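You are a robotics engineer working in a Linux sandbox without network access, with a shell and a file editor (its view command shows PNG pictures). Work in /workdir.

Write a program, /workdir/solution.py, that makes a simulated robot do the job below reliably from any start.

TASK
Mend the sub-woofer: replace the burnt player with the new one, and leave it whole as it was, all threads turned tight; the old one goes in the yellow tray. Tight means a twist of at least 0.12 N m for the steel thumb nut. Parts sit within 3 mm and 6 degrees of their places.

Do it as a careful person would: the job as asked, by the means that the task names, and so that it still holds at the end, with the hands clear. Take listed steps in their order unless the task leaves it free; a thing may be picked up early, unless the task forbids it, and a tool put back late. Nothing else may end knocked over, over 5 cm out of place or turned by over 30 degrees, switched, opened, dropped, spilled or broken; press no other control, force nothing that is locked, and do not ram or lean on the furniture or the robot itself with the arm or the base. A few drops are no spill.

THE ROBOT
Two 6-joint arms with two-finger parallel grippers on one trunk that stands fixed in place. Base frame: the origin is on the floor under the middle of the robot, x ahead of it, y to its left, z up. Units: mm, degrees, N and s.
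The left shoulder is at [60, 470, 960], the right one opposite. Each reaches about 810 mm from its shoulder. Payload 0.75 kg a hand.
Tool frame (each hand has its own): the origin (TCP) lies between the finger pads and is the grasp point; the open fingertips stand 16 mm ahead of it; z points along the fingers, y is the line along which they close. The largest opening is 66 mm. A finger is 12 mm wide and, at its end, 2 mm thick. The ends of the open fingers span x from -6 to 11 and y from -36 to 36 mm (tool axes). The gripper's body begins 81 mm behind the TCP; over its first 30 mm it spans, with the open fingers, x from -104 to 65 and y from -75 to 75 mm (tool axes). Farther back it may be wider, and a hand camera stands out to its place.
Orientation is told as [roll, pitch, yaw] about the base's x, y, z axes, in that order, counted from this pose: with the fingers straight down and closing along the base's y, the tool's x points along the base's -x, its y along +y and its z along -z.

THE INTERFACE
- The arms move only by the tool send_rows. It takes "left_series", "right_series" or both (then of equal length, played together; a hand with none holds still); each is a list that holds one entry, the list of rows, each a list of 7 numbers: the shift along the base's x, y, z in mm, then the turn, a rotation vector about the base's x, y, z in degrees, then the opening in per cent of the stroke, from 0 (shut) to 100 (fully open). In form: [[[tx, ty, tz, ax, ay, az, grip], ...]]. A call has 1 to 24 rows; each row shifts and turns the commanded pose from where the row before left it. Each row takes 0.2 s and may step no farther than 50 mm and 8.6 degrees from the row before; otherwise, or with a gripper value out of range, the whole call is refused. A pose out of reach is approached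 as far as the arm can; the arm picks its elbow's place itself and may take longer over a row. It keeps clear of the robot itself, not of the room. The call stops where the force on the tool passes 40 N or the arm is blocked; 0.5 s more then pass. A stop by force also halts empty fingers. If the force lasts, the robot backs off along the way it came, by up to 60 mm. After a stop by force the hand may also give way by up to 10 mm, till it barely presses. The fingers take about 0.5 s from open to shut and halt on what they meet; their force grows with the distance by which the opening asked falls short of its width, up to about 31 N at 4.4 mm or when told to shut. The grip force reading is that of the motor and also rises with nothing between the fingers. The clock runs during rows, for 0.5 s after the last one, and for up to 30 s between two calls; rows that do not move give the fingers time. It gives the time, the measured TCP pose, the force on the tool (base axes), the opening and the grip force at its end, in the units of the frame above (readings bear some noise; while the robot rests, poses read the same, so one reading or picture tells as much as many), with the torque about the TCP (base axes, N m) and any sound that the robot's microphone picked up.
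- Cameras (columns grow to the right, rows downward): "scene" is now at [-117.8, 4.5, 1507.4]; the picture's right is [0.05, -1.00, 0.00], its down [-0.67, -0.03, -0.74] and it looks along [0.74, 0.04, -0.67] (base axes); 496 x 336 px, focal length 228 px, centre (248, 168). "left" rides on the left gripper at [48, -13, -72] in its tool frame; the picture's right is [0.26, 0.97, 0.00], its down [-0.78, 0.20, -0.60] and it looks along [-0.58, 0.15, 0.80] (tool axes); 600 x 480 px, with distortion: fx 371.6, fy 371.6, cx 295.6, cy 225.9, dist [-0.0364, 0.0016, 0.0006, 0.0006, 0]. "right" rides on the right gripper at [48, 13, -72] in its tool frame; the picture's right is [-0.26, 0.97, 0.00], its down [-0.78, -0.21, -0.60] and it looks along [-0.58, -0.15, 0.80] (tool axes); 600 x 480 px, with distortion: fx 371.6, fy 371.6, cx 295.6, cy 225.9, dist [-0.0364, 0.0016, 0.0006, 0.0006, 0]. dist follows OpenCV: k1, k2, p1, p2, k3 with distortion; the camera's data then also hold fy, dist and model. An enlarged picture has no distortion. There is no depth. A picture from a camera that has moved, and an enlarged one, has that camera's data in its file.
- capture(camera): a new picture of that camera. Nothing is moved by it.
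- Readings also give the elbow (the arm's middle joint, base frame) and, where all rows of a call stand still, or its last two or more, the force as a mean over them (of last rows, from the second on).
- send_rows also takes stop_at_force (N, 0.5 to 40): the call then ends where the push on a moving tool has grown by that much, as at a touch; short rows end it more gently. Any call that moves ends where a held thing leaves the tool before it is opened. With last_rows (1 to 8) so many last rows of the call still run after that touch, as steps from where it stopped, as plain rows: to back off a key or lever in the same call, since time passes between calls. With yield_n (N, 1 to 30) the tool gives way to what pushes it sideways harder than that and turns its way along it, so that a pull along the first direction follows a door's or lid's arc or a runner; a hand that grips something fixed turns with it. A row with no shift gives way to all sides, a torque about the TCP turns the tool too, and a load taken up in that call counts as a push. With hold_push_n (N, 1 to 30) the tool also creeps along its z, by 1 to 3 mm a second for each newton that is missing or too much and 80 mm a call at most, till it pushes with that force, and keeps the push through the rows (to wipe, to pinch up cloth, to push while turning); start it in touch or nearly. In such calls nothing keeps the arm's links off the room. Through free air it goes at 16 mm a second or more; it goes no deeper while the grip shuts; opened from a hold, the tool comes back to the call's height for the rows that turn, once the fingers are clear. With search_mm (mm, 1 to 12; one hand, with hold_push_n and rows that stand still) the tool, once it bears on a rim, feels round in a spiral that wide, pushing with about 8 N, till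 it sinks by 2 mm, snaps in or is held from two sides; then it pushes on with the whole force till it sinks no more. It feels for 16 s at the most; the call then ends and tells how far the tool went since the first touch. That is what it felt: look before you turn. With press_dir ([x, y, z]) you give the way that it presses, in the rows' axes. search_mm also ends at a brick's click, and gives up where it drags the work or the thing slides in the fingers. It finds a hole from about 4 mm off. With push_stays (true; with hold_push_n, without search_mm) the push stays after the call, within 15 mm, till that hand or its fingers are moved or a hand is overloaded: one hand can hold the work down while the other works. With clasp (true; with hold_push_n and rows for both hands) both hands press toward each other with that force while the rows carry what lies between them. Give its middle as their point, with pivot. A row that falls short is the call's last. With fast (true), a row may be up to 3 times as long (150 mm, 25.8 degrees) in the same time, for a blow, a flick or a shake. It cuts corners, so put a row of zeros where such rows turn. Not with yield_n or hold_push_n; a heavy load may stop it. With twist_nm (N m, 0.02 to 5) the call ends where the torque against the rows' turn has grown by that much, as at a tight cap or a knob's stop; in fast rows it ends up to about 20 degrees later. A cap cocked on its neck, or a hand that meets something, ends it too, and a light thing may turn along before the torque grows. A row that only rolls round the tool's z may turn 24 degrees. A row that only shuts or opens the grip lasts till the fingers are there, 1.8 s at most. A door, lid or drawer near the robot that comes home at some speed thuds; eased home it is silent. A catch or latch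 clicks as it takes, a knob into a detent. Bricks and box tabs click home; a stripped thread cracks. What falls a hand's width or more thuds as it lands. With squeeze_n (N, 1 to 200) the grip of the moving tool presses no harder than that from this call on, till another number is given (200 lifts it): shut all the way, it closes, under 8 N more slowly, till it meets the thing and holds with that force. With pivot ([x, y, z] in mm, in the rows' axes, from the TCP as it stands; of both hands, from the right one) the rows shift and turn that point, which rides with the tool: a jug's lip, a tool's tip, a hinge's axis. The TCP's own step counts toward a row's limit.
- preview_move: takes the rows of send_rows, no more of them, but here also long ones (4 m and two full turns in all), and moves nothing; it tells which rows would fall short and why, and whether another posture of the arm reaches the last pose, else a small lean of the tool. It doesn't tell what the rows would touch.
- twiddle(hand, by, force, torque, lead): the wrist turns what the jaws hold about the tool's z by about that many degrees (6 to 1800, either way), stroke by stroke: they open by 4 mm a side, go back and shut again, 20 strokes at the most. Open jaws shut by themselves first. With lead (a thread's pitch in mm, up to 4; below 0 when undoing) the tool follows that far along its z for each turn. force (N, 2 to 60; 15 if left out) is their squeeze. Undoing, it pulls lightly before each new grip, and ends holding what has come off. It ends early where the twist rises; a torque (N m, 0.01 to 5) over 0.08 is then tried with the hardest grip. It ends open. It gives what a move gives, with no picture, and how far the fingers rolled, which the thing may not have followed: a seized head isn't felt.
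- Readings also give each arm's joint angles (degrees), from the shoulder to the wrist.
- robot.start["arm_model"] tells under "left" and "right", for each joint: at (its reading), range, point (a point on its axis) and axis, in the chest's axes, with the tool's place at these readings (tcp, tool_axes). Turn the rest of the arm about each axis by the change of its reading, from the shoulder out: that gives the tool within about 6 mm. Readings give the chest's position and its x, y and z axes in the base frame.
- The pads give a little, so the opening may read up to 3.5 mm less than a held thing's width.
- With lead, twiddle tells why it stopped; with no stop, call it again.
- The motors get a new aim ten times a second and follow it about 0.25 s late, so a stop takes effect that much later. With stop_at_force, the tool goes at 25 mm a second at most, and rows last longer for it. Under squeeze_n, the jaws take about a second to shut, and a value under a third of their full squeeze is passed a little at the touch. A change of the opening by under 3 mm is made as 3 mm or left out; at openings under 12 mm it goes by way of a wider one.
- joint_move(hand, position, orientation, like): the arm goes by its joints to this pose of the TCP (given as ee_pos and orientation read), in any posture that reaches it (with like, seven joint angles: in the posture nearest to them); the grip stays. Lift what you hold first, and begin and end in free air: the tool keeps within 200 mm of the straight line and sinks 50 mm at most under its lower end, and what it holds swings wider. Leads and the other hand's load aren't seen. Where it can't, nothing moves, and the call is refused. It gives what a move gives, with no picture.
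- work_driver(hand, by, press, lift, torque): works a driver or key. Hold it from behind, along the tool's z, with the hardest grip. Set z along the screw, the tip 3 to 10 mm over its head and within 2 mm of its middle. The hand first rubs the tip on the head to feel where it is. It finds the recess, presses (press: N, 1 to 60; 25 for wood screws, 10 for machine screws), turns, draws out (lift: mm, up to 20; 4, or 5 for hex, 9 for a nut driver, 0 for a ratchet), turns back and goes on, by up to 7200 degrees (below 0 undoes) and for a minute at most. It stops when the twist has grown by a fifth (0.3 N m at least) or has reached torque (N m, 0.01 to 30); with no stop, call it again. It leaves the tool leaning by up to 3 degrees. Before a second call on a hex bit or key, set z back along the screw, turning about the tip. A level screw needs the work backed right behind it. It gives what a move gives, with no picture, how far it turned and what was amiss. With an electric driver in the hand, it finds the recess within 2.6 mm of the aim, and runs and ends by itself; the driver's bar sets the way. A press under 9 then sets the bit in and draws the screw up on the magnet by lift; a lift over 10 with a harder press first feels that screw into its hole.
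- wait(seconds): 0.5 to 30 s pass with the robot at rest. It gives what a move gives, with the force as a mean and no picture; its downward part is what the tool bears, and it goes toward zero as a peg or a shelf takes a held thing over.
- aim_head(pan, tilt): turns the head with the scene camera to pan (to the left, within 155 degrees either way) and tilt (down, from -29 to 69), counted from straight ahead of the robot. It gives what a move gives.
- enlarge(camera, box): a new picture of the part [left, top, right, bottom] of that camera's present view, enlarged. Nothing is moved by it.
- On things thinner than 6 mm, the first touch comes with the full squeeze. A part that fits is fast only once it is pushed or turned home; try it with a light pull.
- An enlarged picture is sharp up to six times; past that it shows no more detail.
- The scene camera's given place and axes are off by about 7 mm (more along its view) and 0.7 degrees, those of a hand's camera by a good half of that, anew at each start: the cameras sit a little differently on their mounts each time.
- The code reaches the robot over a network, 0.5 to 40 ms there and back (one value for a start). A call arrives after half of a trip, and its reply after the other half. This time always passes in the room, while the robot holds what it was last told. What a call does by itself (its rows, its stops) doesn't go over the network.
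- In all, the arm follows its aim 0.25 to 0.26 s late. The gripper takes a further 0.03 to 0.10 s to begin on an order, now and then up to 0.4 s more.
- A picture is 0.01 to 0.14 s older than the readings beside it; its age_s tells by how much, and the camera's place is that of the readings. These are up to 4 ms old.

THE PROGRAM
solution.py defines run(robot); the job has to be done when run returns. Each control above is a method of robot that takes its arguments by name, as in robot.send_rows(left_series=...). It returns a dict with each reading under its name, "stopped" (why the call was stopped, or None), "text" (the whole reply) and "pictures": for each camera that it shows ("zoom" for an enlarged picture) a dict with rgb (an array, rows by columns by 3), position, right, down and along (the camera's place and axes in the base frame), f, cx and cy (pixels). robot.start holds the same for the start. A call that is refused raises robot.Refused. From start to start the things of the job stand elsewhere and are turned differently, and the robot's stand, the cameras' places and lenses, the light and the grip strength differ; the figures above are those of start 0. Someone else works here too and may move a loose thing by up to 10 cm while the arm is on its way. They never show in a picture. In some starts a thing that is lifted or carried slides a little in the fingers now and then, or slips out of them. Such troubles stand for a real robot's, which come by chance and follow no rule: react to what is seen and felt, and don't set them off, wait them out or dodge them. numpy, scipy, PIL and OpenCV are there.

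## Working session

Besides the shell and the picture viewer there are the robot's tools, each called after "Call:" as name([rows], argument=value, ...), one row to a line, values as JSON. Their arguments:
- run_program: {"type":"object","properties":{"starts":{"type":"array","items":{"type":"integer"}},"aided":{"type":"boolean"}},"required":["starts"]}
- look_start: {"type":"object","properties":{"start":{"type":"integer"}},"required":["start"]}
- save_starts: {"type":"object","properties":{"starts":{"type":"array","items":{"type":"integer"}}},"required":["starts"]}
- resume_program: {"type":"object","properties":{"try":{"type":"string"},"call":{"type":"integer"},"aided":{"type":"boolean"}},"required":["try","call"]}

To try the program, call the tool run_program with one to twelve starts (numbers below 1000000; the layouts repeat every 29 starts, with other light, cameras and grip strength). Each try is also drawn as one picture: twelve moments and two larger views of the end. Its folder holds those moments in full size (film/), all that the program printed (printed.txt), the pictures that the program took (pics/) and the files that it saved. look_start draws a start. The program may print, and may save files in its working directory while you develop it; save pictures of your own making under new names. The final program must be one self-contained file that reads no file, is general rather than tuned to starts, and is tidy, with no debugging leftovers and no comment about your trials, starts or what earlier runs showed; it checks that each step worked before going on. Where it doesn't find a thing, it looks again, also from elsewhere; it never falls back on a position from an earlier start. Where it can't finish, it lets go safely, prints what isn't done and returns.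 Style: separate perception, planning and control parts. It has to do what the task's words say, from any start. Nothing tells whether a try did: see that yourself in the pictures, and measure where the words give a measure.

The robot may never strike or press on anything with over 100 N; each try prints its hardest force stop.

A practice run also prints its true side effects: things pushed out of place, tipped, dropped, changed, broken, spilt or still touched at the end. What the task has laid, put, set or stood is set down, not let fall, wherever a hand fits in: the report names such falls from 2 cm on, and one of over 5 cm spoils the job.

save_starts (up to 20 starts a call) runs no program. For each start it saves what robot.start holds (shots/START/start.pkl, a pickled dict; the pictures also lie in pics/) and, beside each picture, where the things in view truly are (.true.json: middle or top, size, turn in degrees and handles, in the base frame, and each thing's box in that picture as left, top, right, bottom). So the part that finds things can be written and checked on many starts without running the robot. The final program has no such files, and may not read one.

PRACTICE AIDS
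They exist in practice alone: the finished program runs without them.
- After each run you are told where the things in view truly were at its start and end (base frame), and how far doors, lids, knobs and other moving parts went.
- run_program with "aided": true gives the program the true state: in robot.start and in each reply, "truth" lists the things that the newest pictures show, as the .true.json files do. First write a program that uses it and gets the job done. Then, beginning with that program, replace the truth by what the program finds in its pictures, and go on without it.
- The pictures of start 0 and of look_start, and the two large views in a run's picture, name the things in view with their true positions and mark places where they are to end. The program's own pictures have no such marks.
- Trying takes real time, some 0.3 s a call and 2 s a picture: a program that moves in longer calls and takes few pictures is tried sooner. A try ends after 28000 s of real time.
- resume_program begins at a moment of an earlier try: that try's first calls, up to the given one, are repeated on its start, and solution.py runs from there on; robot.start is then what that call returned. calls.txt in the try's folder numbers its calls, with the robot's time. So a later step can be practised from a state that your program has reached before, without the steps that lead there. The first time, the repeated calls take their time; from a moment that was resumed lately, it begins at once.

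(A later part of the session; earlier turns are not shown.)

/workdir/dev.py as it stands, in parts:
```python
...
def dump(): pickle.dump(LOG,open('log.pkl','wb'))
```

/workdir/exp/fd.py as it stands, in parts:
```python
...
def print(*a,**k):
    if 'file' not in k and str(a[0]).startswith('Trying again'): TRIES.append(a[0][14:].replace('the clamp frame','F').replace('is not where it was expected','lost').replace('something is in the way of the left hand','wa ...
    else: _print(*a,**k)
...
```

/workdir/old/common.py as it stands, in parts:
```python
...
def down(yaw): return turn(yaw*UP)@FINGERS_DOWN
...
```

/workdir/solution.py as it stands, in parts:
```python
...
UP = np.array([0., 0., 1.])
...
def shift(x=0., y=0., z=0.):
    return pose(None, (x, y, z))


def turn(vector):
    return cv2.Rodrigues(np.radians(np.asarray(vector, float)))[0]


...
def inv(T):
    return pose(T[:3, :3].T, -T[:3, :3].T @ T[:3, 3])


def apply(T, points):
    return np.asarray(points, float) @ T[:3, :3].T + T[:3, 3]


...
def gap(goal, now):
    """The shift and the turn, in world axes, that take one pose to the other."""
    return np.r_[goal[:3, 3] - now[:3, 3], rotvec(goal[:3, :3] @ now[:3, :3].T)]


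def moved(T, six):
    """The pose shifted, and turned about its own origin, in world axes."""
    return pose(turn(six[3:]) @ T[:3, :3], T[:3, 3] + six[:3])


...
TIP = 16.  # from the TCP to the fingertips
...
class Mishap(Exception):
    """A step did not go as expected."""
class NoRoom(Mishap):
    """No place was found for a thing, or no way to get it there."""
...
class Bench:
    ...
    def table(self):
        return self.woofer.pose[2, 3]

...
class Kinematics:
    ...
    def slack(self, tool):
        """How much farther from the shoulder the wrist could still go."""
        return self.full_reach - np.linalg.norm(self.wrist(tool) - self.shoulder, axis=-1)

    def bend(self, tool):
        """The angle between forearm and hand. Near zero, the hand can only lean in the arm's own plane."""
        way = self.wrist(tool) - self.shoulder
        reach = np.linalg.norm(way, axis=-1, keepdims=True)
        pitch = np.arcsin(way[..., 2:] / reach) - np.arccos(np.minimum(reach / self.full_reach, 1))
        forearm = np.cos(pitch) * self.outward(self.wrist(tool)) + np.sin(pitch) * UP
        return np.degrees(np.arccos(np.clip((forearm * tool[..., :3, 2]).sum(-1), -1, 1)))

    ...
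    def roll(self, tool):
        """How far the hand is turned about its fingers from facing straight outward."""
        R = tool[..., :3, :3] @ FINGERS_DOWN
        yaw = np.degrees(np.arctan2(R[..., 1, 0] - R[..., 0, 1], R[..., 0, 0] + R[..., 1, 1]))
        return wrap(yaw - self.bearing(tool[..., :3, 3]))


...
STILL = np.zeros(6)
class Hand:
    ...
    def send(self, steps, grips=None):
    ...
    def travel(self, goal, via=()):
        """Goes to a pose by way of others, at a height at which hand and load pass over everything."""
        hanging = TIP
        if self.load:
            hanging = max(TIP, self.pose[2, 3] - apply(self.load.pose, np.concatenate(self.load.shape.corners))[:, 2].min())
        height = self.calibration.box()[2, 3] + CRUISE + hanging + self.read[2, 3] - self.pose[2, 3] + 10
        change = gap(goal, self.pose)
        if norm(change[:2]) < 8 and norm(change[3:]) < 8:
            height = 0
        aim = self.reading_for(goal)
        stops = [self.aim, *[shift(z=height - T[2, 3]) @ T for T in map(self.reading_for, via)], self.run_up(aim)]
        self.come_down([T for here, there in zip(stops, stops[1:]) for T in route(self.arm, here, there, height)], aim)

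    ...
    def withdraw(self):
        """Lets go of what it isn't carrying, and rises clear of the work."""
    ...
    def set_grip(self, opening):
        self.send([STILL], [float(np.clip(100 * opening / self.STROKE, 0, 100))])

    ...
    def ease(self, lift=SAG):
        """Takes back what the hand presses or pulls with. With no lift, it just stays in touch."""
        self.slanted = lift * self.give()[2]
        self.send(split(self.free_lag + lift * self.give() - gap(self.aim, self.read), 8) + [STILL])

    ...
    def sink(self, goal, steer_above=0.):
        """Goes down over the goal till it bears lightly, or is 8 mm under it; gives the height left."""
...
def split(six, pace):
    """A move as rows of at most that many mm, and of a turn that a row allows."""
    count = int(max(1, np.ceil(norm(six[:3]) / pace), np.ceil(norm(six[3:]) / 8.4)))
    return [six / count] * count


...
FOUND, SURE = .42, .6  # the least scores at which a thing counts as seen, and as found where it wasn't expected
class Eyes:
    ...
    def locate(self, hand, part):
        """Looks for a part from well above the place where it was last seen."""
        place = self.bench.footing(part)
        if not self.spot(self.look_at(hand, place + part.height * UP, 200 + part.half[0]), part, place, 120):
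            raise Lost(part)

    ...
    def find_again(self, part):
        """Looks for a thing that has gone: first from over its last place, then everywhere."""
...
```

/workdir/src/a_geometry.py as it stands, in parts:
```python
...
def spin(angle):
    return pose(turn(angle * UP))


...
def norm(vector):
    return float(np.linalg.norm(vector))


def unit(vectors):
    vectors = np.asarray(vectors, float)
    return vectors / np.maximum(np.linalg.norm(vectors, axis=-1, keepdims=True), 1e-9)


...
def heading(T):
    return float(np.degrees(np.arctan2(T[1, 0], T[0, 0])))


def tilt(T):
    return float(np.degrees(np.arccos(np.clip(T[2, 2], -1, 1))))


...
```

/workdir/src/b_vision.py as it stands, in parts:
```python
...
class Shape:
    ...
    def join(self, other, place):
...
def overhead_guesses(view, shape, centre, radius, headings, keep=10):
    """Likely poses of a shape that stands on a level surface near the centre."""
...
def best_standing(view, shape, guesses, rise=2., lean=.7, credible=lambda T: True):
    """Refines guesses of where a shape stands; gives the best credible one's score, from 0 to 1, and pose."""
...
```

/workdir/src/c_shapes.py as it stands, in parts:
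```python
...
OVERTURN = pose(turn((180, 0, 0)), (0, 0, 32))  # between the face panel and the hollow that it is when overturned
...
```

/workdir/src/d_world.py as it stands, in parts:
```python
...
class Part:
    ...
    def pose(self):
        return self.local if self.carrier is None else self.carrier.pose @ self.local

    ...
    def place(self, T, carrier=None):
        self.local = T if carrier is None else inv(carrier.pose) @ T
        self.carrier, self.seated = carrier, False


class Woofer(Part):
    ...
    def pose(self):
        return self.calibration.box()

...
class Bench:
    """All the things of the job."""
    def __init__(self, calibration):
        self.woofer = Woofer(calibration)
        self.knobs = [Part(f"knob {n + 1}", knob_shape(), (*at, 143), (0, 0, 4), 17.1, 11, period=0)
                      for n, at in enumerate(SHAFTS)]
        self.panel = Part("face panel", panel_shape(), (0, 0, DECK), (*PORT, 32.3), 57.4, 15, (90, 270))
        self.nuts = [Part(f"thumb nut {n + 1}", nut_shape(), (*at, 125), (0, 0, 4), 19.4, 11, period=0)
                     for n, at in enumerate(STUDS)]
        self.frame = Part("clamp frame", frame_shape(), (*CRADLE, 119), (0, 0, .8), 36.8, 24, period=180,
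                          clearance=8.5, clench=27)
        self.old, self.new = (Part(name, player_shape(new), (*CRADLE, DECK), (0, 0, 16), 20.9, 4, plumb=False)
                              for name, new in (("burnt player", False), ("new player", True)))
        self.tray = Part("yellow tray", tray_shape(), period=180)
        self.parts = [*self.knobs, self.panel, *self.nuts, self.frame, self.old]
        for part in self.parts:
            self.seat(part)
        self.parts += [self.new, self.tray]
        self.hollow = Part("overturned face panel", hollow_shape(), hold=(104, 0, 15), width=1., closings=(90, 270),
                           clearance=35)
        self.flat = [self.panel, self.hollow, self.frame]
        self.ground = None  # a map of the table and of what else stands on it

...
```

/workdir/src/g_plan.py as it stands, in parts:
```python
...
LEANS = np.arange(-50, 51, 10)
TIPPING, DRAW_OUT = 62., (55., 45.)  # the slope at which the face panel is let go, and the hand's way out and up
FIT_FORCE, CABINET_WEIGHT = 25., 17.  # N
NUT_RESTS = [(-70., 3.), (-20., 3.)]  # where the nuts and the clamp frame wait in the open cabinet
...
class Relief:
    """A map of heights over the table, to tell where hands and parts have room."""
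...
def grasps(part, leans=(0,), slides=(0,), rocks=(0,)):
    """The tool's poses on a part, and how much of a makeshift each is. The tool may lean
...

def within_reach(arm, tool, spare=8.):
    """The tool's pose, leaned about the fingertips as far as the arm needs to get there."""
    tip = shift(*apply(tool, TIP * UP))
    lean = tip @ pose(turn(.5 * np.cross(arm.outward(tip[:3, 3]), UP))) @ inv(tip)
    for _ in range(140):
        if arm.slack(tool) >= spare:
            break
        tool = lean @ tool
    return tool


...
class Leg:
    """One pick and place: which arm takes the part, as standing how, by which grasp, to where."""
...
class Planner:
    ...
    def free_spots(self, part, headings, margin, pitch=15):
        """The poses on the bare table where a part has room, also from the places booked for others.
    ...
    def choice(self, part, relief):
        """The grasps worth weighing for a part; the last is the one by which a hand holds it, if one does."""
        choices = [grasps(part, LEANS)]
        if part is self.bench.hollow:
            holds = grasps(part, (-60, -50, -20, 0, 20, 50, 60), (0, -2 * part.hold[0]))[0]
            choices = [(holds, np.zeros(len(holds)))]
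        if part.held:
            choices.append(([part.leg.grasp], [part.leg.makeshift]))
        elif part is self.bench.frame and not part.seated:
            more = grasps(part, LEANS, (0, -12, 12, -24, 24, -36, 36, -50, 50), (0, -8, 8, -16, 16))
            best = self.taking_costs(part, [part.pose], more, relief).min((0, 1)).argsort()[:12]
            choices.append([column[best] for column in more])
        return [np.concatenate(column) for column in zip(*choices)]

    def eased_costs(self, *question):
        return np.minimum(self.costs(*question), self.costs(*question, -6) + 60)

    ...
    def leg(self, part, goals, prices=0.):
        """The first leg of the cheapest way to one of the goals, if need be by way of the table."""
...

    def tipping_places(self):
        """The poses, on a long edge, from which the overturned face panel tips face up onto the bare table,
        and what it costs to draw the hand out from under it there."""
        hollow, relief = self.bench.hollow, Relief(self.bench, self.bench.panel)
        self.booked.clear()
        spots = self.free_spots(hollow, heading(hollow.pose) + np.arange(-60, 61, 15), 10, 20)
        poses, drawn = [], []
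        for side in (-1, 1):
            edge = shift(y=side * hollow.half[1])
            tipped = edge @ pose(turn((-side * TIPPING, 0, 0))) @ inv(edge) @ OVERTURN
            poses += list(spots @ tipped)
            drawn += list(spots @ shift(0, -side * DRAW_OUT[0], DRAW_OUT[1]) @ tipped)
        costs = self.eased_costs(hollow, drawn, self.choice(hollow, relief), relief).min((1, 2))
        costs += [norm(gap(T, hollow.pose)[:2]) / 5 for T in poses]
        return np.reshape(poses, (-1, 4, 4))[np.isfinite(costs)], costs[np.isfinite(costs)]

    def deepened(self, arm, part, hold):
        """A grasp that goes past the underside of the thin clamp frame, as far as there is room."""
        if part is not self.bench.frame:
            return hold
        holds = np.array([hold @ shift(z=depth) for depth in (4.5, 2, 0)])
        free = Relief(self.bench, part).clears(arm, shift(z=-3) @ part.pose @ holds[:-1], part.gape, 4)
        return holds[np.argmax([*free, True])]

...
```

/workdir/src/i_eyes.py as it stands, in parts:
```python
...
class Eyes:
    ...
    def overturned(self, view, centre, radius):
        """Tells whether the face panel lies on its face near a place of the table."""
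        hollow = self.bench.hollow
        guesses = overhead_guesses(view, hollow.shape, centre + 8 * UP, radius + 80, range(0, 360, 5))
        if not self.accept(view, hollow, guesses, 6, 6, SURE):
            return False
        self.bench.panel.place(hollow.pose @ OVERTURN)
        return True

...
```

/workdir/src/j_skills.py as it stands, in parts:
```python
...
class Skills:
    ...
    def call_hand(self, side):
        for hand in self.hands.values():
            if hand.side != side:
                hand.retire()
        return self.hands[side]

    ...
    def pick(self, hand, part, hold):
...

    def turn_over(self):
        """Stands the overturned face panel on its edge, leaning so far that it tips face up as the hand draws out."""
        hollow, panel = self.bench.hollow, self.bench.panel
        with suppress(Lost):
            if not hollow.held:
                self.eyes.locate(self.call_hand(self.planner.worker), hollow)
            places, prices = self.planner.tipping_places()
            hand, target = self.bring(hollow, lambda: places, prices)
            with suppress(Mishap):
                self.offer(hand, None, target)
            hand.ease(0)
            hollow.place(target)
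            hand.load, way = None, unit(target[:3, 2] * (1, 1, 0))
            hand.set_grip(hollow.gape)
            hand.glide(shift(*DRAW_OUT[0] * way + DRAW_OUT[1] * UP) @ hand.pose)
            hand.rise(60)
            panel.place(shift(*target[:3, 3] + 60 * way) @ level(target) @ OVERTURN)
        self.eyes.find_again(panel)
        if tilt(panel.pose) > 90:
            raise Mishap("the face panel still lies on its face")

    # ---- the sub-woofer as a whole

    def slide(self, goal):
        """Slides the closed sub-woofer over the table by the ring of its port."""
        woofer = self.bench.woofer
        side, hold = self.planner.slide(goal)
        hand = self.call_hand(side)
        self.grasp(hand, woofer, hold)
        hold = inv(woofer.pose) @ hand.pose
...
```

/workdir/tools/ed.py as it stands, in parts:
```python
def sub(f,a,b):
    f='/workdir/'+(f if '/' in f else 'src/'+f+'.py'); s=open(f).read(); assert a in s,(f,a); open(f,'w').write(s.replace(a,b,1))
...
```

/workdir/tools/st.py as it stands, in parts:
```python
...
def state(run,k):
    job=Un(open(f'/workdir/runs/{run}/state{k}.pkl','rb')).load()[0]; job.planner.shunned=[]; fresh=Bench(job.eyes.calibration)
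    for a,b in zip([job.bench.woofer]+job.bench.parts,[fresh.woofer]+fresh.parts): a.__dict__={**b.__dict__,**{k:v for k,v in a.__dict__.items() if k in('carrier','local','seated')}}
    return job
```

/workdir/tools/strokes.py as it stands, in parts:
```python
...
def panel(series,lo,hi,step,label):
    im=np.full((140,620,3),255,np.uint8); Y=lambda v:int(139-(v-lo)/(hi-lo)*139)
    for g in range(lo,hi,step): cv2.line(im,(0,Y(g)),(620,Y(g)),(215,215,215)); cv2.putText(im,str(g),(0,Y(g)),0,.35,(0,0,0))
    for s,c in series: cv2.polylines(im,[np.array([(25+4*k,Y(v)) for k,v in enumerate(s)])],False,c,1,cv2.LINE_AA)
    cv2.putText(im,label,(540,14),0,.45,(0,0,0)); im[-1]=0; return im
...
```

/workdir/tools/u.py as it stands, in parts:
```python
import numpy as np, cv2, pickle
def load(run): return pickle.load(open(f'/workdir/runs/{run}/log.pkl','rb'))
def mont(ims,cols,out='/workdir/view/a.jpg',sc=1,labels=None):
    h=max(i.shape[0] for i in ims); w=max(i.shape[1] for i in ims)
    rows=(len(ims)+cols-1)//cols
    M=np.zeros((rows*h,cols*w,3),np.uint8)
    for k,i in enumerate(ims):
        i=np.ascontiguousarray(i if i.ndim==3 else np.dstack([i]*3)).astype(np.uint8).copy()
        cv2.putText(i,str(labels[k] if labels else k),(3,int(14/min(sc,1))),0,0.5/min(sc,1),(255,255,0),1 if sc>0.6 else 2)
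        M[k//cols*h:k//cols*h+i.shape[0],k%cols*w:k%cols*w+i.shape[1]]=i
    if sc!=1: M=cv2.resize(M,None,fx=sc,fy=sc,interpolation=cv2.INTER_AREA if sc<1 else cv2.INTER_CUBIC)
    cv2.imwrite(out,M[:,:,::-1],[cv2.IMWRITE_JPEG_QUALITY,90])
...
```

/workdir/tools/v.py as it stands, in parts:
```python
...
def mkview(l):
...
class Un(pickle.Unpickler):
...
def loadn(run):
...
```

View /workdir/view/a.jpg

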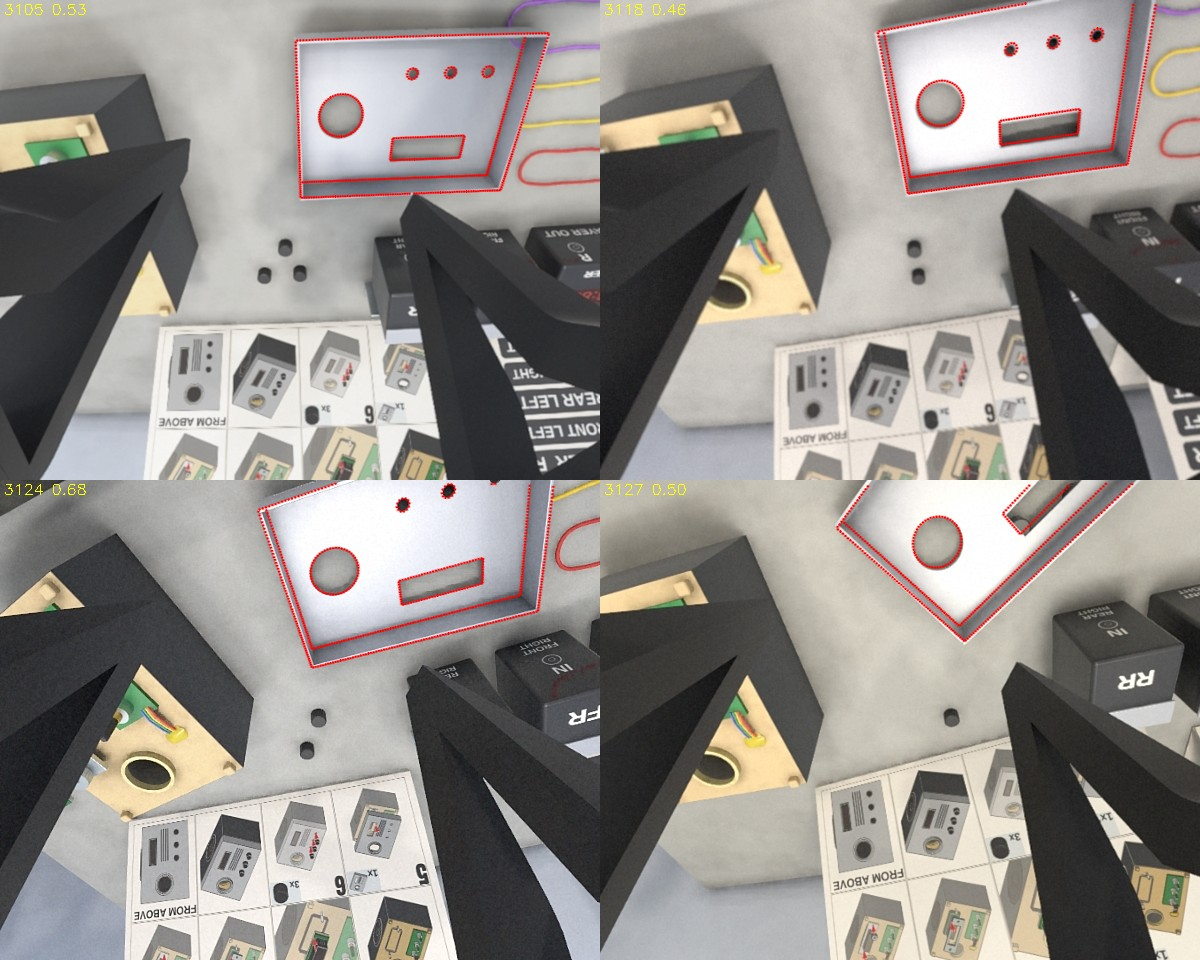

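```bash
cd /workdir && cat src/f_ground.py; cat tools/st.py; sed -n 318,420p src/b_vision.py; ls runs/064_start3105 runs/064_start3127; sed -n 1,75p src/e_model.py
```

```text
# ======================================================================================
# Perception: the table
# ======================================================================================

MAP_X, MAP_Y, MAP_CELL = (100, 800), (-640, 640), 2.
LOW, TALL = 12., 120.  # heights given to what is beside the bare table, and to what stands on it


def map_cells(points):
    cells = np.round((points[..., :2] - (MAP_X[0], MAP_Y[0])) / MAP_CELL)
    return np.clip(cells, 0, np.r_[np.diff(MAP_X), np.diff(MAP_Y)] / MAP_CELL - 1).astype(np.int32)


def disc(radius):
    return cv2.getStructuringElement(cv2.MORPH_ELLIPSE, (2 * int(radius / MAP_CELL) + 1,) * 2)


def cleaned(mask, gaps, specks):
    """The mask with gaps filled and specks removed, each up to that radius."""
    filled = cv2.morphologyEx(mask.astype(np.uint8), cv2.MORPH_CLOSE, disc(gaps))
    return cv2.morphologyEx(filled, cv2.MORPH_OPEN, disc(specks))


def ground_map(view, things, table):
    """A map that is 0 on bare table. What the known things hide is taken to be bare."""
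    rgb, seen = view.overhead(np.arange(*MAP_X, MAP_CELL), np.arange(*MAP_Y, MAP_CELL), table)
    eye, known = view.pose[:3, 3], np.zeros(seen.shape, np.uint8)
    for thing in things:
        corners = apply(thing.pose, np.concatenate(thing.shape.corners))
        behind = eye + (corners - eye) * (eye[2] - table) / (eye[2] - corners[:, 2:])
        cv2.fillConvexPoly(known, cv2.convexHull(map_cells(behind)), 1)
    known = cv2.dilate(known, disc(16))

    shades = np.log(cv2.GaussianBlur(rgb.astype(np.float32), (0, 0), 1) + 10)
    plain = seen & (np.hypot(*gradients(shades, .6)).max(-1) < .025) & (known == 0)
    beside = plain & (cv2.dilate(known, disc(30)) > 0)
    unlike = shades - np.median(shades[beside], 0)
    alike = seen & (np.ptp(unlike, axis=-1) < .07) & (np.abs(unlike.mean(-1)) < .45)
    _, labels = cv2.connectedComponents(cleaned(plain & alike | known, 2, 18))
    bare = (labels == np.bincount(labels[labels > 0]).argmax()).astype(np.uint8)

    top = cv2.fillConvexPoly(np.zeros_like(bare), cv2.convexHull(cv2.findNonZero(bare)), 1)
    soft = np.abs(shades - cv2.GaussianBlur(shades, (0, 0), 2)).max(-1) < .04
    shadows = top & cv2.dilate(known, disc(60)) & soft & seen
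    bare = cleaned(bare | shadows, 2, 18)
    flat = bare | cleaned(alike, 8, 40)
    standing = cleaned(np.maximum.accumulate(flat, axis=0) - flat, 0, 16)
    return np.select([bare > 0, standing > 0], [0, TALL], LOW).astype(np.float32)


exec(open('/workdir/tools/v.py').read())
np.set_printoptions(precision=1,suppress=True,linewidth=200)
PX=None
def state(run,k):
    job=Un(open(f'/workdir/runs/{run}/state{k}.pkl','rb')).load()[0]; job.planner.shunned=[]; fresh=Bench(job.eyes.calibration)
    for a,b in zip([job.bench.woofer]+job.bench.parts,[fresh.woofer]+fresh.parts): a.__dict__={**b.__dict__,**{k:v for k,v in a.__dict__.items() if k in('carrier','local','seated')}}
    return job


class Stencil:
    """The edges and colours of a shape's upper face, to be slid over a picture as seen from above."""

    def __init__(self, view, shape, centre, radius, cell=3):
        face = max(np.unique(shape.points[:, 2]), key=lambda z: np.sum(np.abs(shape.points[:, 2] - z) < 1))
        some = np.flatnonzero(np.abs(shape.points[:, 2] - face) < 5)
        some, painted = some[thinned(len(some), 140)], np.abs(shape.spots[:, 2] - face) < 20
        self.marks = np.r_[shape.points[some], shape.spots[painted]]
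        self.tangents, self.signs, self.tints = shape.tangents[some], shape.signs[some], shape.tints[painted]
        self.weights = np.r_[np.full(len(some), 1 / len(some)), np.full(painted.sum(), .6 / max(painted.sum(), 1))]
        self.eye, self.face = view.pose[:3, 3] - centre, face

        extent = np.linalg.norm(self.marks[:, :2], axis=1).max()
        self.size = max(extent / 24, 1.2)  # of a cell, in mm
        self.cells, self.spare = int(radius / self.size) + 1, int(1.4 * extent / self.size)
        steps = np.arange(-(self.cells + self.spare) * cell, (self.cells + self.spare) * cell + 1) * self.size / cell
        rgb, seen = view.overhead(centre[0] + steps, centre[1] + steps, centre[2] + face)
        maps = np.r_[edge_maps(rgb, cell), colours(cv2.blur(rgb, (cell, cell))[::cell, ::cell], view.white)]
        maps[:, ~seen[::cell, ::cell]] = .15
        self.windows = np.lib.stride_tricks.sliding_window_view(maps.astype(np.float32), (2 * self.cells + 1,) * 2, (1, 2))

    def flattened(self, points):
        """Where the camera sees points on the level of the face."""
        return self.eye + (points - self.eye) * (self.face - self.eye[2]) / (points[:, 2:] - self.eye[2])

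    def scores(self, R):
        """How well the shape, turned by R, suits each place."""
        marks, count = self.flattened(self.marks @ R.T), len(self.signs)
        along = self.flattened((self.marks[:count] + self.tangents) @ R.T) - marks[:count]
        layers = np.r_[sectors(along[:, 1::-1] * (-1, 1), self.signs), 24 + self.tints]
        x, y = np.clip(np.round(marks[:, :2] / self.size).astype(int) + self.spare, 0, 2 * self.spare).T
        return np.tensordot(self.weights.astype(np.float32), self.windows[layers, y, x], 1)

    def place(self, cell):
        return np.r_[(np.array(cell[::-1]) - self.cells) * self.size, 0]


def overhead_guesses(view, shape, centre, radius, headings, keep=10):
    """Likely poses of a shape that stands on a level surface near the centre."""
    stencil = Stencil(view, shape, centre, radius)
    scores = np.array([stencil.scores(turn(angle * UP)) for angle in headings])
    best = scores.max(0)
    peaks = sorted(np.argwhere(best >= cv2.dilate(best, np.ones((7, 7)))), key=lambda at: -best[tuple(at)])
    return [shift(*centre + stencil.place((y, x))) @ spin(headings[scores[:, y, x].argmax()]) for y, x in peaks[:keep]]


def guesses_near(view, shape, T):
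    """Likely poses of a shape that lies within a centimetre of T, and slopes like it."""
    guesses = overhead_guesses(view, shape, T[:3, 3], 10, heading(T) + np.arange(-8, 9, 4), 3)
    return [guess @ slope(T) for guess in guesses + [shift(*aside) @ level(T) for aside in grid((0, -4, 4), (0, -4, 4))]]


def askew_guesses(view, shape, centres, radius, headings, keep=150):
    """Likely poses of a flat shape that lies askew near one of the centres."""
    found = []
    for centre in centres:
        stencil = Stencil(view, shape, centre, radius)
        for roll, pitch in grid(np.arange(-60, 61, 15), np.arange(-30, 31, 15)):
            peaks = []
            for R in Rotation.from_euler("xyz", grid([roll], [pitch], headings), degrees=True).as_matrix():
                if R[:, 2] @ unit(stencil.eye) > .45:
                    scores = stencil.scores(R)
                    peaks.append((scores.max(), stencil, R, centre + stencil.place(divmod(scores.argmax(), len(scores)))))
            found += sorted(peaks, key=lambda peak: -peak[0])[:2]
    guesses = []
    for _, stencil, R, place in sorted(found, key=lambda peak: -peak[0])[:keep]:
        seen, T = apply(inv(view.pose), place + stencil.flattened(stencil.marks @ R.T)), inv(view.pose) @ pose(R, place)
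        rotation, place = cv2.solvePnPRefineLM(stencil.marks, seen[:, :2] / seen[:, 2:], np.eye(3), None,
                                               np.radians(rotvec(T)), T[:3, 3].copy())
        guesses.append(view.pose @ pose(turn(np.degrees(rotation.ravel())), place.ravel()))
    return guesses


def best_standing(view, shape, guesses, rise=2., lean=.7, credible=lambda T: True):
    """Refines guesses of where a shape stands; gives the best credible one's score, from 0 to 1, and pose."""
    best, back = (0., None), inv(view.pose)
    for guess in guesses:
        fit = refine(view, shape, back @ guess, back @ shift(*guess[:3, 3]), (10, 10, rise, lean, lean, 10),
                     widths=(4, 3, 2, 1.5, 1, 1))
        score = fit.support / (fit.count + .1 * len(shape.points)) * colour_match(view, shape, fit.T)
        if score > best[0] and credible(view.pose @ fit.T):
            best = score, view.pose @ fit.T
    return best


def fit_fingers(views, shapes, told):
    """Fits the tool's pose in its camera to the fingers at several openings; gives a score and the pose."""
    def fit_all(views, T, widths):
        merits = []
        for view, shape in zip(views, shapes):
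            fit = refine(view, shape, told, np.eye(4), (4, 4, 4, .4, .4, .4), T, widths)
            T, widths, merits = fit.T, widths[-3:], merits + [fit.merit]
        return np.mean(merits), T

    plain = [view.silhouettes() for view in views]
    score, T = max((fit_all(plain, told @ shift(*start), (12, 8, 6, 4, 3, 2, 1.5, 1.5))
                    for start in grid(*[(0, -6, 6)] * 3)), key=lambda found: found[0])
    return score, fit_all(views, T, (1.5, 1, 1, 1))[1]


runs/064_start3105:
calls.txt
film
film.png
full.txt
log.pkl
pics
printed.txt
rows.txt
solution.py
state1.pkl
state2.pkl
state3.pkl
state4.pkl
state5.pkl

runs/064_start3127:
calls.txt
film
film.png
full.txt
log.pkl
pics
printed.txt
rows.txt
solution.py
state1.pkl
state2.pkl
state3.pkl
state4.pkl
state5.pkl
# ======================================================================================
# Estimation: where the hands truly are
# ======================================================================================

class Kinematics:
    """One arm as its motors read it. Joint vectors leave out the seventh, fixed joint."""
    MOVING = [0, 1, 3, 4, 5, 6]

    def __init__(self, start, side):
        model = start["arm_model"][side]
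        chest = pose(np.array(start["chest axes"], float).T, start["chest position"])
        self.home = np.array(model["at"])[self.MOVING]
        self.limits = np.array(model["range"])[self.MOVING]
        self.axes = unit(np.array(model["axis"])[self.MOVING] @ chest[:3, :3].T)
        self.points = apply(chest, np.array(model["point"])[self.MOVING])
        self.tool = chest @ pose(Rotation.from_matrix(np.array(model["tool_axes"]).T).as_matrix(), model["tcp"])
        self.shoulder, elbow, wrist = self.points[[1, 2, 4]]
        self.hand_length = norm(self.tool[:3, 3] - wrist)
        self.full_reach = norm(elbow - self.shoulder) + norm(wrist - elbow)

    def chain(self, joints):
        """The tool's pose, and each joint's axis and a point on it."""
        T, axes, points = np.eye(4), [], []
        for axis, point, angle in zip(self.axes, self.points, joints - self.home):
            axes.append(T[:3, :3] @ axis)
            points.append(apply(T, point))
            R = turn(axis * angle)
            T = T @ pose(R, point - R @ point)
        return T @ self.tool, np.array(axes), np.array(points)

    def jacobian(self, joints):
        tool, axes, points = self.chain(joints)
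        return np.r_[np.radians(np.cross(axes, tool[:3, 3] - points)).T, axes.T]

    def solve(self, goal, joints):
        for _ in range(40):
            error = gap(goal, self.chain(joints)[0])
            if norm(error) < .01:
                break
            J = self.jacobian(joints)
            step = np.linalg.solve(J.T @ J + 1e-3 * np.eye(6), J.T @ error)
            joints = joints + step / max(1, np.abs(step).max() / 12)
        return joints

    def wrist(self, tool):
        return tool[..., :3, 3] - self.hand_length * tool[..., :3, 2]

    def slack(self, tool):
        """How much farther from the shoulder the wrist could still go."""
        return self.full_reach - np.linalg.norm(self.wrist(tool) - self.shoulder, axis=-1)

    def bend(self, tool):
        """The angle between forearm and hand. Near zero, the hand can only lean in the arm's own plane."""
        way = self.wrist(tool) - self.shoulder
        reach = np.linalg.norm(way, axis=-1, keepdims=True)
        pitch = np.arcsin(way[..., 2:] / reach) - np.arccos(np.minimum(reach / self.full_reach, 1))
        forearm = np.cos(pitch) * self.outward(self.wrist(tool)) + np.sin(pitch) * UP
        return np.degrees(np.arccos(np.clip((forearm * tool[..., :3, 2]).sum(-1), -1, 1)))

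    def outward(self, place):
        return unit((place - self.shoulder) * (1, 1, 0))

    def bearing(self, place):
        away = place - self.shoulder
        return np.degrees(np.arctan2(away[..., 1], away[..., 0]))

    def roll(self, tool):
        """How far the hand is turned about its fingers from facing straight outward."""
        R = tool[..., :3, :3] @ FINGERS_DOWN
        yaw = np.degrees(np.arctan2(R[..., 1, 0] - R[..., 0, 1], R[..., 0, 0] + R[..., 1, 1]))
        return wrap(yaw - self.bearing(tool[..., :3, 3]))


class Calibration:
    """A Kalman filter over both arms' errors and the sub-woofer's place, fed by the hand cameras.
```

```bash
cd /workdir && cat > /tmp/h3.py <<'E'
exec(open('/workdir/tools/st.py').read())
import time
ims=[]; labs=[]; CASES={}
for run in ('3105','3109','3118','3121','3124','3127'):
    L=loadn('064_start'+run); job=state('064_start'+run,5); b=job.bench
    fresh=Bench(job.eyes.calibration); b.hollow=fresh.hollow; b.flat=[b.panel,b.hollow,b.frame]
    l=[l for l in L if l['tag'].endswith('scene') and any('face panel' in t['name'] and t.get('tilt',0)>150 for t in l['truth'] or [])][0]
    t=[t for t in l['truth'] if 'face panel' in t['name'] and 'centre' in t][0]
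    v=mkview(l); c=np.r_[t['centre'][:2],748.]; s,T=best_standing(v,b.hollow.shape,overhead_guesses(v,b.hollow.shape,c,100,range(0,360,5)),6,6)
    T[:3,3]=np.r_[t['centre'][:2],745]; b.hollow.place(T); b.panel.place(T@OVERTURN); CASES[run]=T
    r=Relief(b); im=cv2.applyColorMap(np.clip(np.sqrt(r.heights)*20,0,255).astype(np.uint8),cv2.COLORMAP_VIRIDIS)[...,::-1]
    ims+=[np.ascontiguousarray(im.transpose(1,0,2)[::-1,::-1][:336,:496]),l['pic']['rgb']]; labs+=[run,run]
    t0=time.time(); pl=job.planner; rel=Relief(b,b.panel); ch=pl.choice(b.hollow,rel)
    take=pl.eased_costs(b.hollow,[T],ch,rel)[0]; places,prices=pl.tipping_places()
    print(run,T[:3,3],round(heading(T)),'box',b.woofer.pose[:2,3],'takes',np.isfinite(take).sum(1),'places',len(places),end=' ')
    try: g=pl.leg(b.hollow,places,prices); print(g.side,g.last,g.target[:3,3],round(180-tilt(g.grasp)),round(time.time()-t0))
    except NoRoom as e: print(e)
pickle.dump(CASES,open('/tmp/cases.pkl','wb'))
mont([cv2.resize(i,(496,336)) for i in ims],4,sc=.7,labels=labs)
E
python3 /tmp/h3.py
```

```text
3105 [380. 461. 745.] -92 box [421.9 150.7] takes [6 0] places 364 left True [466.3 455.2 820.5] 50 0
3109 [393. 421. 745.] -88 box [405.7 129.9] takes [7 0] places 47 left True [333.8 330.1 821.3] 60 0
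3118 [377. 429. 745.] -88 box [422.3 145.9] takes [7 0] places 94 no way was found to move the overturned face panel
3121 [365. 341. 745.] -100 box [367.2  72. ] takes [4 0] places 11 no way was found to move the overturned face panel
3124 [349. 361. 745.] -94 box [369.1  71.7] takes [6 0] places 15 left True [328.6 255.4 819.8] 60 0
3127 [303. 388. 745.] -55 box [392.1  99.2] takes [10  0] places 188 left True [727.1 -11.3 821.2] 50 0
```

View /workdir/view/a.jpg

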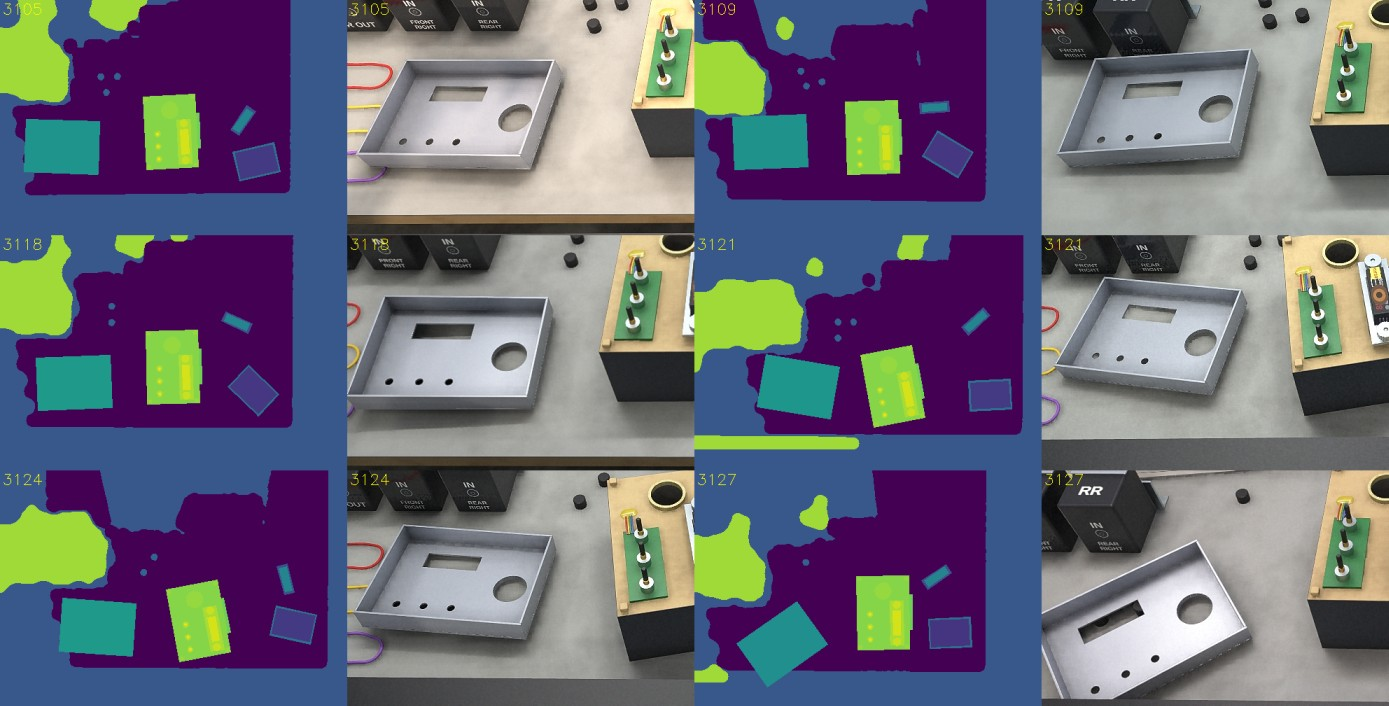

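```bash
cd /workdir && cat tools/ed.py && cat > /tmp/e1.py <<'E'
exec(open('/workdir/tools/ed.py').read())
sub('g_plan','''TIPPING, DRAW_OUT = 62., (55., 45.)  # the slope at which the face panel is let go, and the hand's way out and up
''','''TIPPING = 58.  # the slope from which the face panel, stood on an edge, is sure to tip face up
''')
sub('g_plan','''        if part is self.bench.hollow:
            holds = grasps(part, (-60, -50, -20, 0, 20, 50, 60), (0, -2 * part.hold[0]))[0]
            choices = [(holds, np.zeros(len(holds)))]
''','')
s=open('/workdir/src/g_plan.py').read(); a=s.index('    def tipping_places(self):'); b=s.index('    def deepened(')
s=s[:a]+'''    def righting(self):
        """The leg by which the overturned face panel, taken by an end wall, gets face up onto the bare table."""
        hollow, panel = self.bench.hollow, self.bench.panel
        self.booked.clear()
        relief, spots = Relief(self.bench, panel), self.free_spots(panel, range(0, 360, 15), 10, 20)
        holds = grasps(hollow, (-56, -48, -40, 40, 48, 56), (0, -2 * hollow.hold[0]))[0]
        costs = self.eased_costs(hollow, [hollow.pose], (holds, 0), relief)
        for tools in zip(*[tipping(hollow, hold) for hold in holds]):
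            costs = costs + self.eased_costs(hollow, spots, (np.array(tools), 0), relief)
        costs += self.eased_costs(panel, spots, grasps(panel, LEANS), relief).min((1, 2), keepdims=True)
        if not np.isfinite(costs).any():
            raise NoRoom("no way was found to turn the face panel over")
        spot, arm, grasp = np.unravel_index(costs.argmin(), costs.shape)
        return Leg(self.sides[arm], np.eye(4), holds[grasp], 0, spots[spot], True)

'''+s[b:]
s=s.replace('''def within_reach(arm''','''def tipping(hollow, hold):
    """Two poses of a tool that holds the overturned face panel, in the frame in which that is to lie face up:
    where it has stood the panel on a long edge, and where it ends as it draws out and lets the other edge down."""
    tool = OVERTURN @ hold
    side = np.sign(tool[1, 2])
    edge = shift(y=side * hollow.half[1])
    stood = edge @ pose(turn((-side * TIPPING, 0, 0))) @ inv(edge) @ tool
    return stood, moved(stood, np.array([0, -140 * side, -15, -25 * side, 0, 0]))


def within_reach(arm''',1)
open('/workdir/src/g_plan.py','w').write(s)
s=open('/workdir/src/j_skills.py').read(); a=s.index('    def turn_over(self):'); b=s.index('    # ---- the sub-woofer as a whole')
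s=s[:a]+'''    def turn_over(self):
        """Stands the overturned face panel on an edge, and lets it slide down the fingers till it lies face up."""
        hollow, panel = self.bench.hollow, self.bench.panel
        with suppress(Lost):
            if not hollow.held:
                self.eyes.locate(self.call_hand(self.planner.worker), hollow)
                hollow.leg = self.planner.righting()
                self.pick(self.call_hand(hollow.leg.side), hollow, hollow.leg.grasp)
            hand = hollow.carrier
            stood, drawn = hollow.leg.target @ tipping(hollow, hollow.leg.grasp)
            hand.travel(shift(z=30) @ stood)
            hand.sink(stood)
            hand.ease(0)
            hand.load = None
            hollow.place(hollow.leg.target)
            panel.place(hollow.leg.target)
            with suppress(Mishap):
                hand.set_grip(hollow.gape)
                hand.send(split(gap(drawn, stood), 12) + [STILL] * 2)
            hand.withdraw()
        self.eyes.find_again(panel)
        if tilt(panel.pose) > 90:
            raise Mishap("the face panel still lies on its face")

'''+s[b:]
open('/workdir/src/j_skills.py','w').write(s)
sub('d_world','hold=(104, 0, 15)','hold=(104, 0, 8)')
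sub('h_hand','''            hanging = max(TIP, self.pose[2, 3] - apply(self.load.pose, np.concatenate(self.load.shape.corners))[:, 2].min())
''','''            corners = apply(self.load.local, np.concatenate(self.load.shape.corners))
            hanging = max(TIP, *(-corners @ self.pose[2, :3]), *(-corners @ goal[2, :3]))
''')
sub('i_eyes','guesses, 6, 6, SURE):','guesses, 6, 6, (FOUND + SURE) / 2):')
E
python3 /tmp/e1.py && python3 - <<'E'
import re
s=open('/tmp/h3.py').read()
a=s.index("    t0=time.time()"); b=s.index("pickle.dump")
s=s[:a]+'''    t0=time.time(); pl=job.planner; print(run,T[:3,3],round(heading(T)),'box',b.woofer.pose[:2,3],end=' ')
    try:
        g=pl.righting(); st,dr=g.target@tipping(b.hollow,g.grasp); arm=pl.arms[g.side]
        print(g.side,g.target[:2,3],round(heading(g.target)),round(time.time()-t0),'s')
        for X in (T@g.grasp,st,dr): print('    tip',apply(X,TIP*UP),'z',(X[:3,2]*10).round(),'lean',round(180-tilt(X)),'roll',round(float(arm.roll(X))),'bend',round(float(arm.bend(X))),'slack',round(float(arm.slack(X))),'xdown',X[2,0]<0)
    except NoRoom as e: print(e)
'''+s[b:]
open('/tmp/h3.py','w').write(s)
E
python3 /tmp/h3.py
```

```text
def sub(f,a,b):
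    f='/workdir/'+(f if '/' in f else 'src/'+f+'.py'); s=open(f).read(); assert a in s,(f,a); open(f,'w').write(s.replace(a,b,1))
def cut(f,a,z,b):
    f='/workdir/'+(f if '/' in f else 'src/'+f+'.py'); s=open(f).read(); i=s.index(a); j=s.index(z,i) if z else len(s); open(f,'w').write(s[:i]+b+s[j:])
3105 [380. 461. 745.] -92 box [421.9 150.7] left [400. 440.] -75 1 s
    tip [374.1 357.7 760.3] z [-7. -0. -7.] lean 48 roll 16 bend 94 slack 117 xdown False
    tip [479.5 353.6 812.5] z [ 9.  2. -3.] lean 74 roll 32 bend 68 slack 315 xdown True
    tip [341.1 316.5 791.5] z [ 7.  2. -7.] lean 49 roll 45 bend 46 slack 373 xdown True
3109 [393. 421. 745.] -88 box [405.7 129.9] left [380. 300.] 180 1 s
    tip [395.5 317.4 758.9] z [-6. -1. -8.] lean 40 roll 25 bend 88 slack 111 xdown False
    tip [276.  245.5 814. ] z [ -0. -10.  -1.] lean 82 roll -46 bend 82 slack 360 xdown True
    tip [276.  388.  792.5] z [-0. -8. -5.] lean 57 roll -72 bend 62 slack 363 xdown True
3118 [377. 429. 745.] -88 box [422.3 145.9] left [380. 320.] 180 1 s
    tip [379.5 324.5 747.2] z [-6.  0. -8.] lean 39 roll 28 bend 85 slack 124 xdown False
    tip [276.  265.5 813.8] z [ -0. -10.  -1.] lean 82 roll -49 bend 82 slack 360 xdown True
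    tip [276.  408.  792.3] z [-0. -8. -5.] lean 57 roll -77 bend 64 slack 354 xdown True
3121 [365. 341. 745.] -100 box [367.2  72. ] no way was found to turn the face panel over
3124 [349. 361. 745.] -94 box [369.1  71.7] no way was found to turn the face panel over
3127 [303. 388. 745.] -55 box [392.1  99.2] left [380. 280.] 180 0 s
    tip [362.  302.2 754.5] z [-5. -4. -8.] lean 39 roll 63 bend 71 slack 181 xdown False
    tip [276.  225.5 813.9] z [ -0. -10.  -1.] lean 82 roll -43 bend 83 slack 359 xdown True
    tip [276.  368.  792.4] z [-0. -8. -5.] lean 57 roll -68 bend 61 slack 371 xdown True
```

```bash
cd /workdir && cat > /tmp/h4.py <<'E'
exec(open('/workdir/tools/v.py').read())
import os
for r in sorted(glob.glob('/workdir/runs/04[78]_*'))+['/workdir/runs/054_start92','/workdir/runs/061_start2015']+sorted(glob.glob('/workdir/runs/063_*')):
    if not os.path.exists(r+'/log.pkl'): continue
    try: L=Un(open(r+'/log.pkl','rb')).load()
    except Exception as e: print(r,e); continue
    seen=[]
    for l in L:
        g=lambda n:[t for t in l['truth'] or [] if n in t['name'] and 'centre' in t]
        t=g('face panel')
        if t and t[0].get('tilt',0)>20 and not l['tag'].endswith('load') and l.get('box') is not None:
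            k=(apply(inv(l['box']),t[0]['centre']).round().tolist(),t[0]['yaw'],t[0]['tilt'])
            if not seen or norm(np.array(seen[-1][0])-k[0])>20: seen.append(k)
    if seen: print(r[-14:],seen)
E
python3 /tmp/h4.py; cat /tmp/all29.txt | head -c 600; python3 - <<'E'
import cv2,glob
ims=[]
for r in ('069_start5026','065_start4016'):
    f=sorted(glob.glob('/workdir/runs/%s/film/*'%r)); print(f[-3:])
    ims.append(cv2.resize(cv2.imread(f[-1]),(700,500)))
cv2.imwrite('/workdir/view/a.jpg',cv2.hconcat(ims))
E
```

```text
ns/047_start16 [([-139.0, 176.0, 69.0], 158.0, 133)]
ns/048_start14 [([-12.0, 214.0, 22.0], 89.0, 174)]
ns/048_start17 [([-49.0, 222.0, 16.0], 86.0, 177)]
uns/048_start6 [([-58.0, 93.0, 97.0], -28.0, 43)]
ns/054_start92 [([-69.0, 184.0, 18.0], 119.0, 177)]
/061_start2015 [([-33.0, 207.0, 18.0], 101.0, 177)]
054_start87 055_start146 054_start89 053_start90 052_start62 055_start121 055_start122 054_start94 052_start66 051_start67 055_start126 053_start98 053_start99 055_start129 053_start101 052_start73 055_start132 054_start104 055_start134 052_start77 055_start136 055_start137 055_start138 053_start81 055_start140 054_start112 055_start142 053_start85 053_start86['/workdir/runs/069_start5026/film/09_1314s.png', '/workdir/runs/069_start5026/film/10_1334s.png', '/workdir/runs/069_start5026/film/11_1494s.png']
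['/workdir/runs/065_start4016/film/09_1162s.png', '/workdir/runs/065_start4016/film/10_1176s.png', '/workdir/runs/065_start4016/film/11_1320s.png']
```

View /workdir/view/a.jpg

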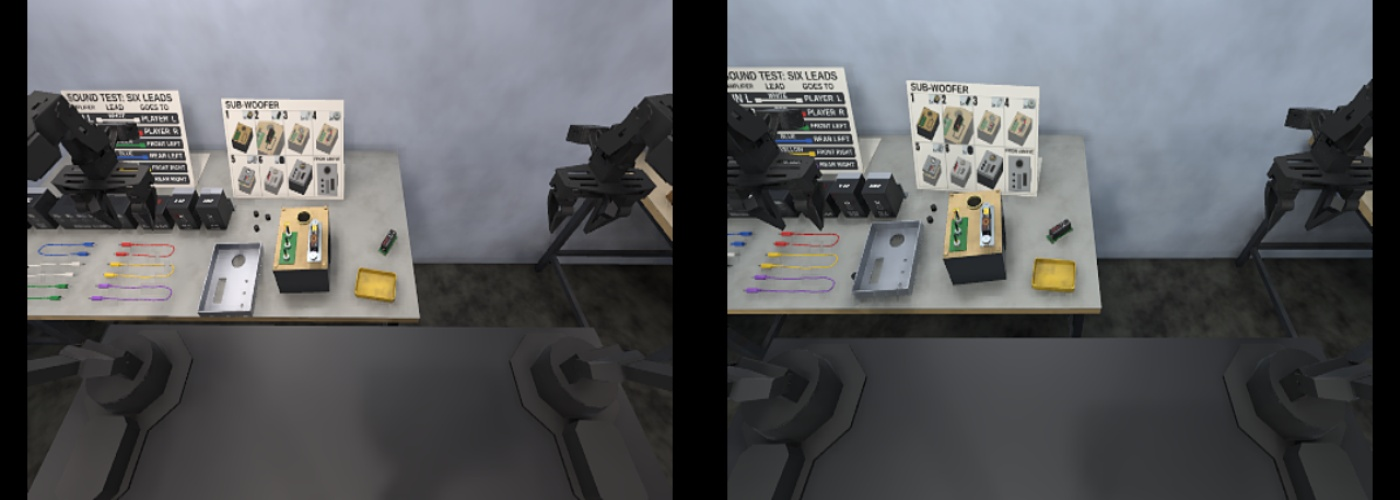

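```bash
cd /workdir && cat > tools/flip.py <<'E'
exec(open('/workdir/tools/st.py').read())
from multiprocessing import Pool
POSES=[(-12,214,0),(-49,222,-4),(-69,184,29),(-33,207,11),(-60,200,-8),(-20,250,15)]
def one(run):
    job=state(run,5); b=job.bench; pl=job.planner; b.hollow=Bench(job.eyes.calibration).hollow; b.flat=[b.panel,b.hollow,b.frame]; o=[]
    for x,y,a in POSES:
        T=b.woofer.pose@shift(x,y,4)@spin(a); b.hollow.place(T); b.panel.place(T@OVERTURN)
        try:
            g=pl.righting(); st,dr=g.target@tipping(b.hollow,g.grasp); w=unit(gap(dr,st)[:2]); o.append('%s%d/%d'%(g.side[0],180-tilt(g.grasp),np.degrees(np.arctan2(w[1],w[0]))))
        except NoRoom:
            holds=grasps(b.hollow,(-56,-48,-40,40,48,56),(0,-208))[0]
            o.append('--' if np.isfinite(pl.eased_costs(b.hollow,[T],(holds,0),Relief(b,b.panel))).any() else 'XX')
    return run[4:]+' %s '%b.woofer.pose[:2,3].round()+' '.join(o)
with Pool(2) as p: R=p.map(one,open('/tmp/all29.txt').read().split())
print(*R,sep='\n'); s=' '.join(R); print('no place',s.count('--'),'no take',s.count('XX'),'of',29*len(POSES))
E
time python3 tools/flip.py
```

```text
start87 [415. 143.] -- l40/90 l40/90 -- l40/90 --
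start146 [355.  41.] -- -- XX -- -- --
start89 [425. 149.] l40/135 l40/-165 l56/60 -- l40/135 l40/135
start90 [390. 151.] -- XX -- -- -- --
start62 [416. 142.] -- l40/90 l40/90 -- l40/90 l40/135
start121 [389. 113.] XX XX l56/75 -- XX XX
start122 [406. 130.] -- -- -- -- -- --
start94 [399. 153.] -- XX -- -- -- --
start66 [421. 155.] l40/135 l40/-165 l56/60 -- l40/135 l40/135
start67 [426. 152.] -- l40/90 l56/75 -- -- --
start126 [386. 109.] XX XX -- -- XX --
start98 [441. 177.] l40/105 l40/105 l40/105 -- l40/105 l40/149
start99 [372.  82.] XX XX -- -- -- --
start129 [367.  73.] XX -- -- -- -- --
start101 [457. 198.] -- l40/105 l40/105 l40/105 l40/105 --
start73 [427. 151.] -- l40/90 l56/75 -- l40/90 --
start132 [382. 103.] XX XX -- -- -- --
start104 [397. 152.] -- XX -- -- -- --
start134 [366.  73.] -- -- XX -- -- --
start77 [422. 149.] -- l40/90 l56/75 -- l40/90 --
start136 [428. 162.] l40/135 l40/135 l56/60 -- l40/135 --
start137 [368.  73.] -- -- XX -- -- --
start138 [369.  73.] XX -- XX -- -- --
start81 [424. 151.] -- l40/90 l56/75 -- -- --
start140 [385. 110.] XX XX XX -- -- --
start112 [440. 164.] l40/-165 l40/105 l40/105 -- l40/105 l40/-165
start142 [431. 163.] l40/135 l40/135 l56/60 -- l40/135 --
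start85 [412. 138.] -- l40/90 l40/90 -- XX --
start86 [417. 147.] -- l40/90 l40/90 -- l40/90 l40/135
no place 94 no take 24 of 174
real	1m3.891s
user	1m51.433s
sys	0m10.929s
```

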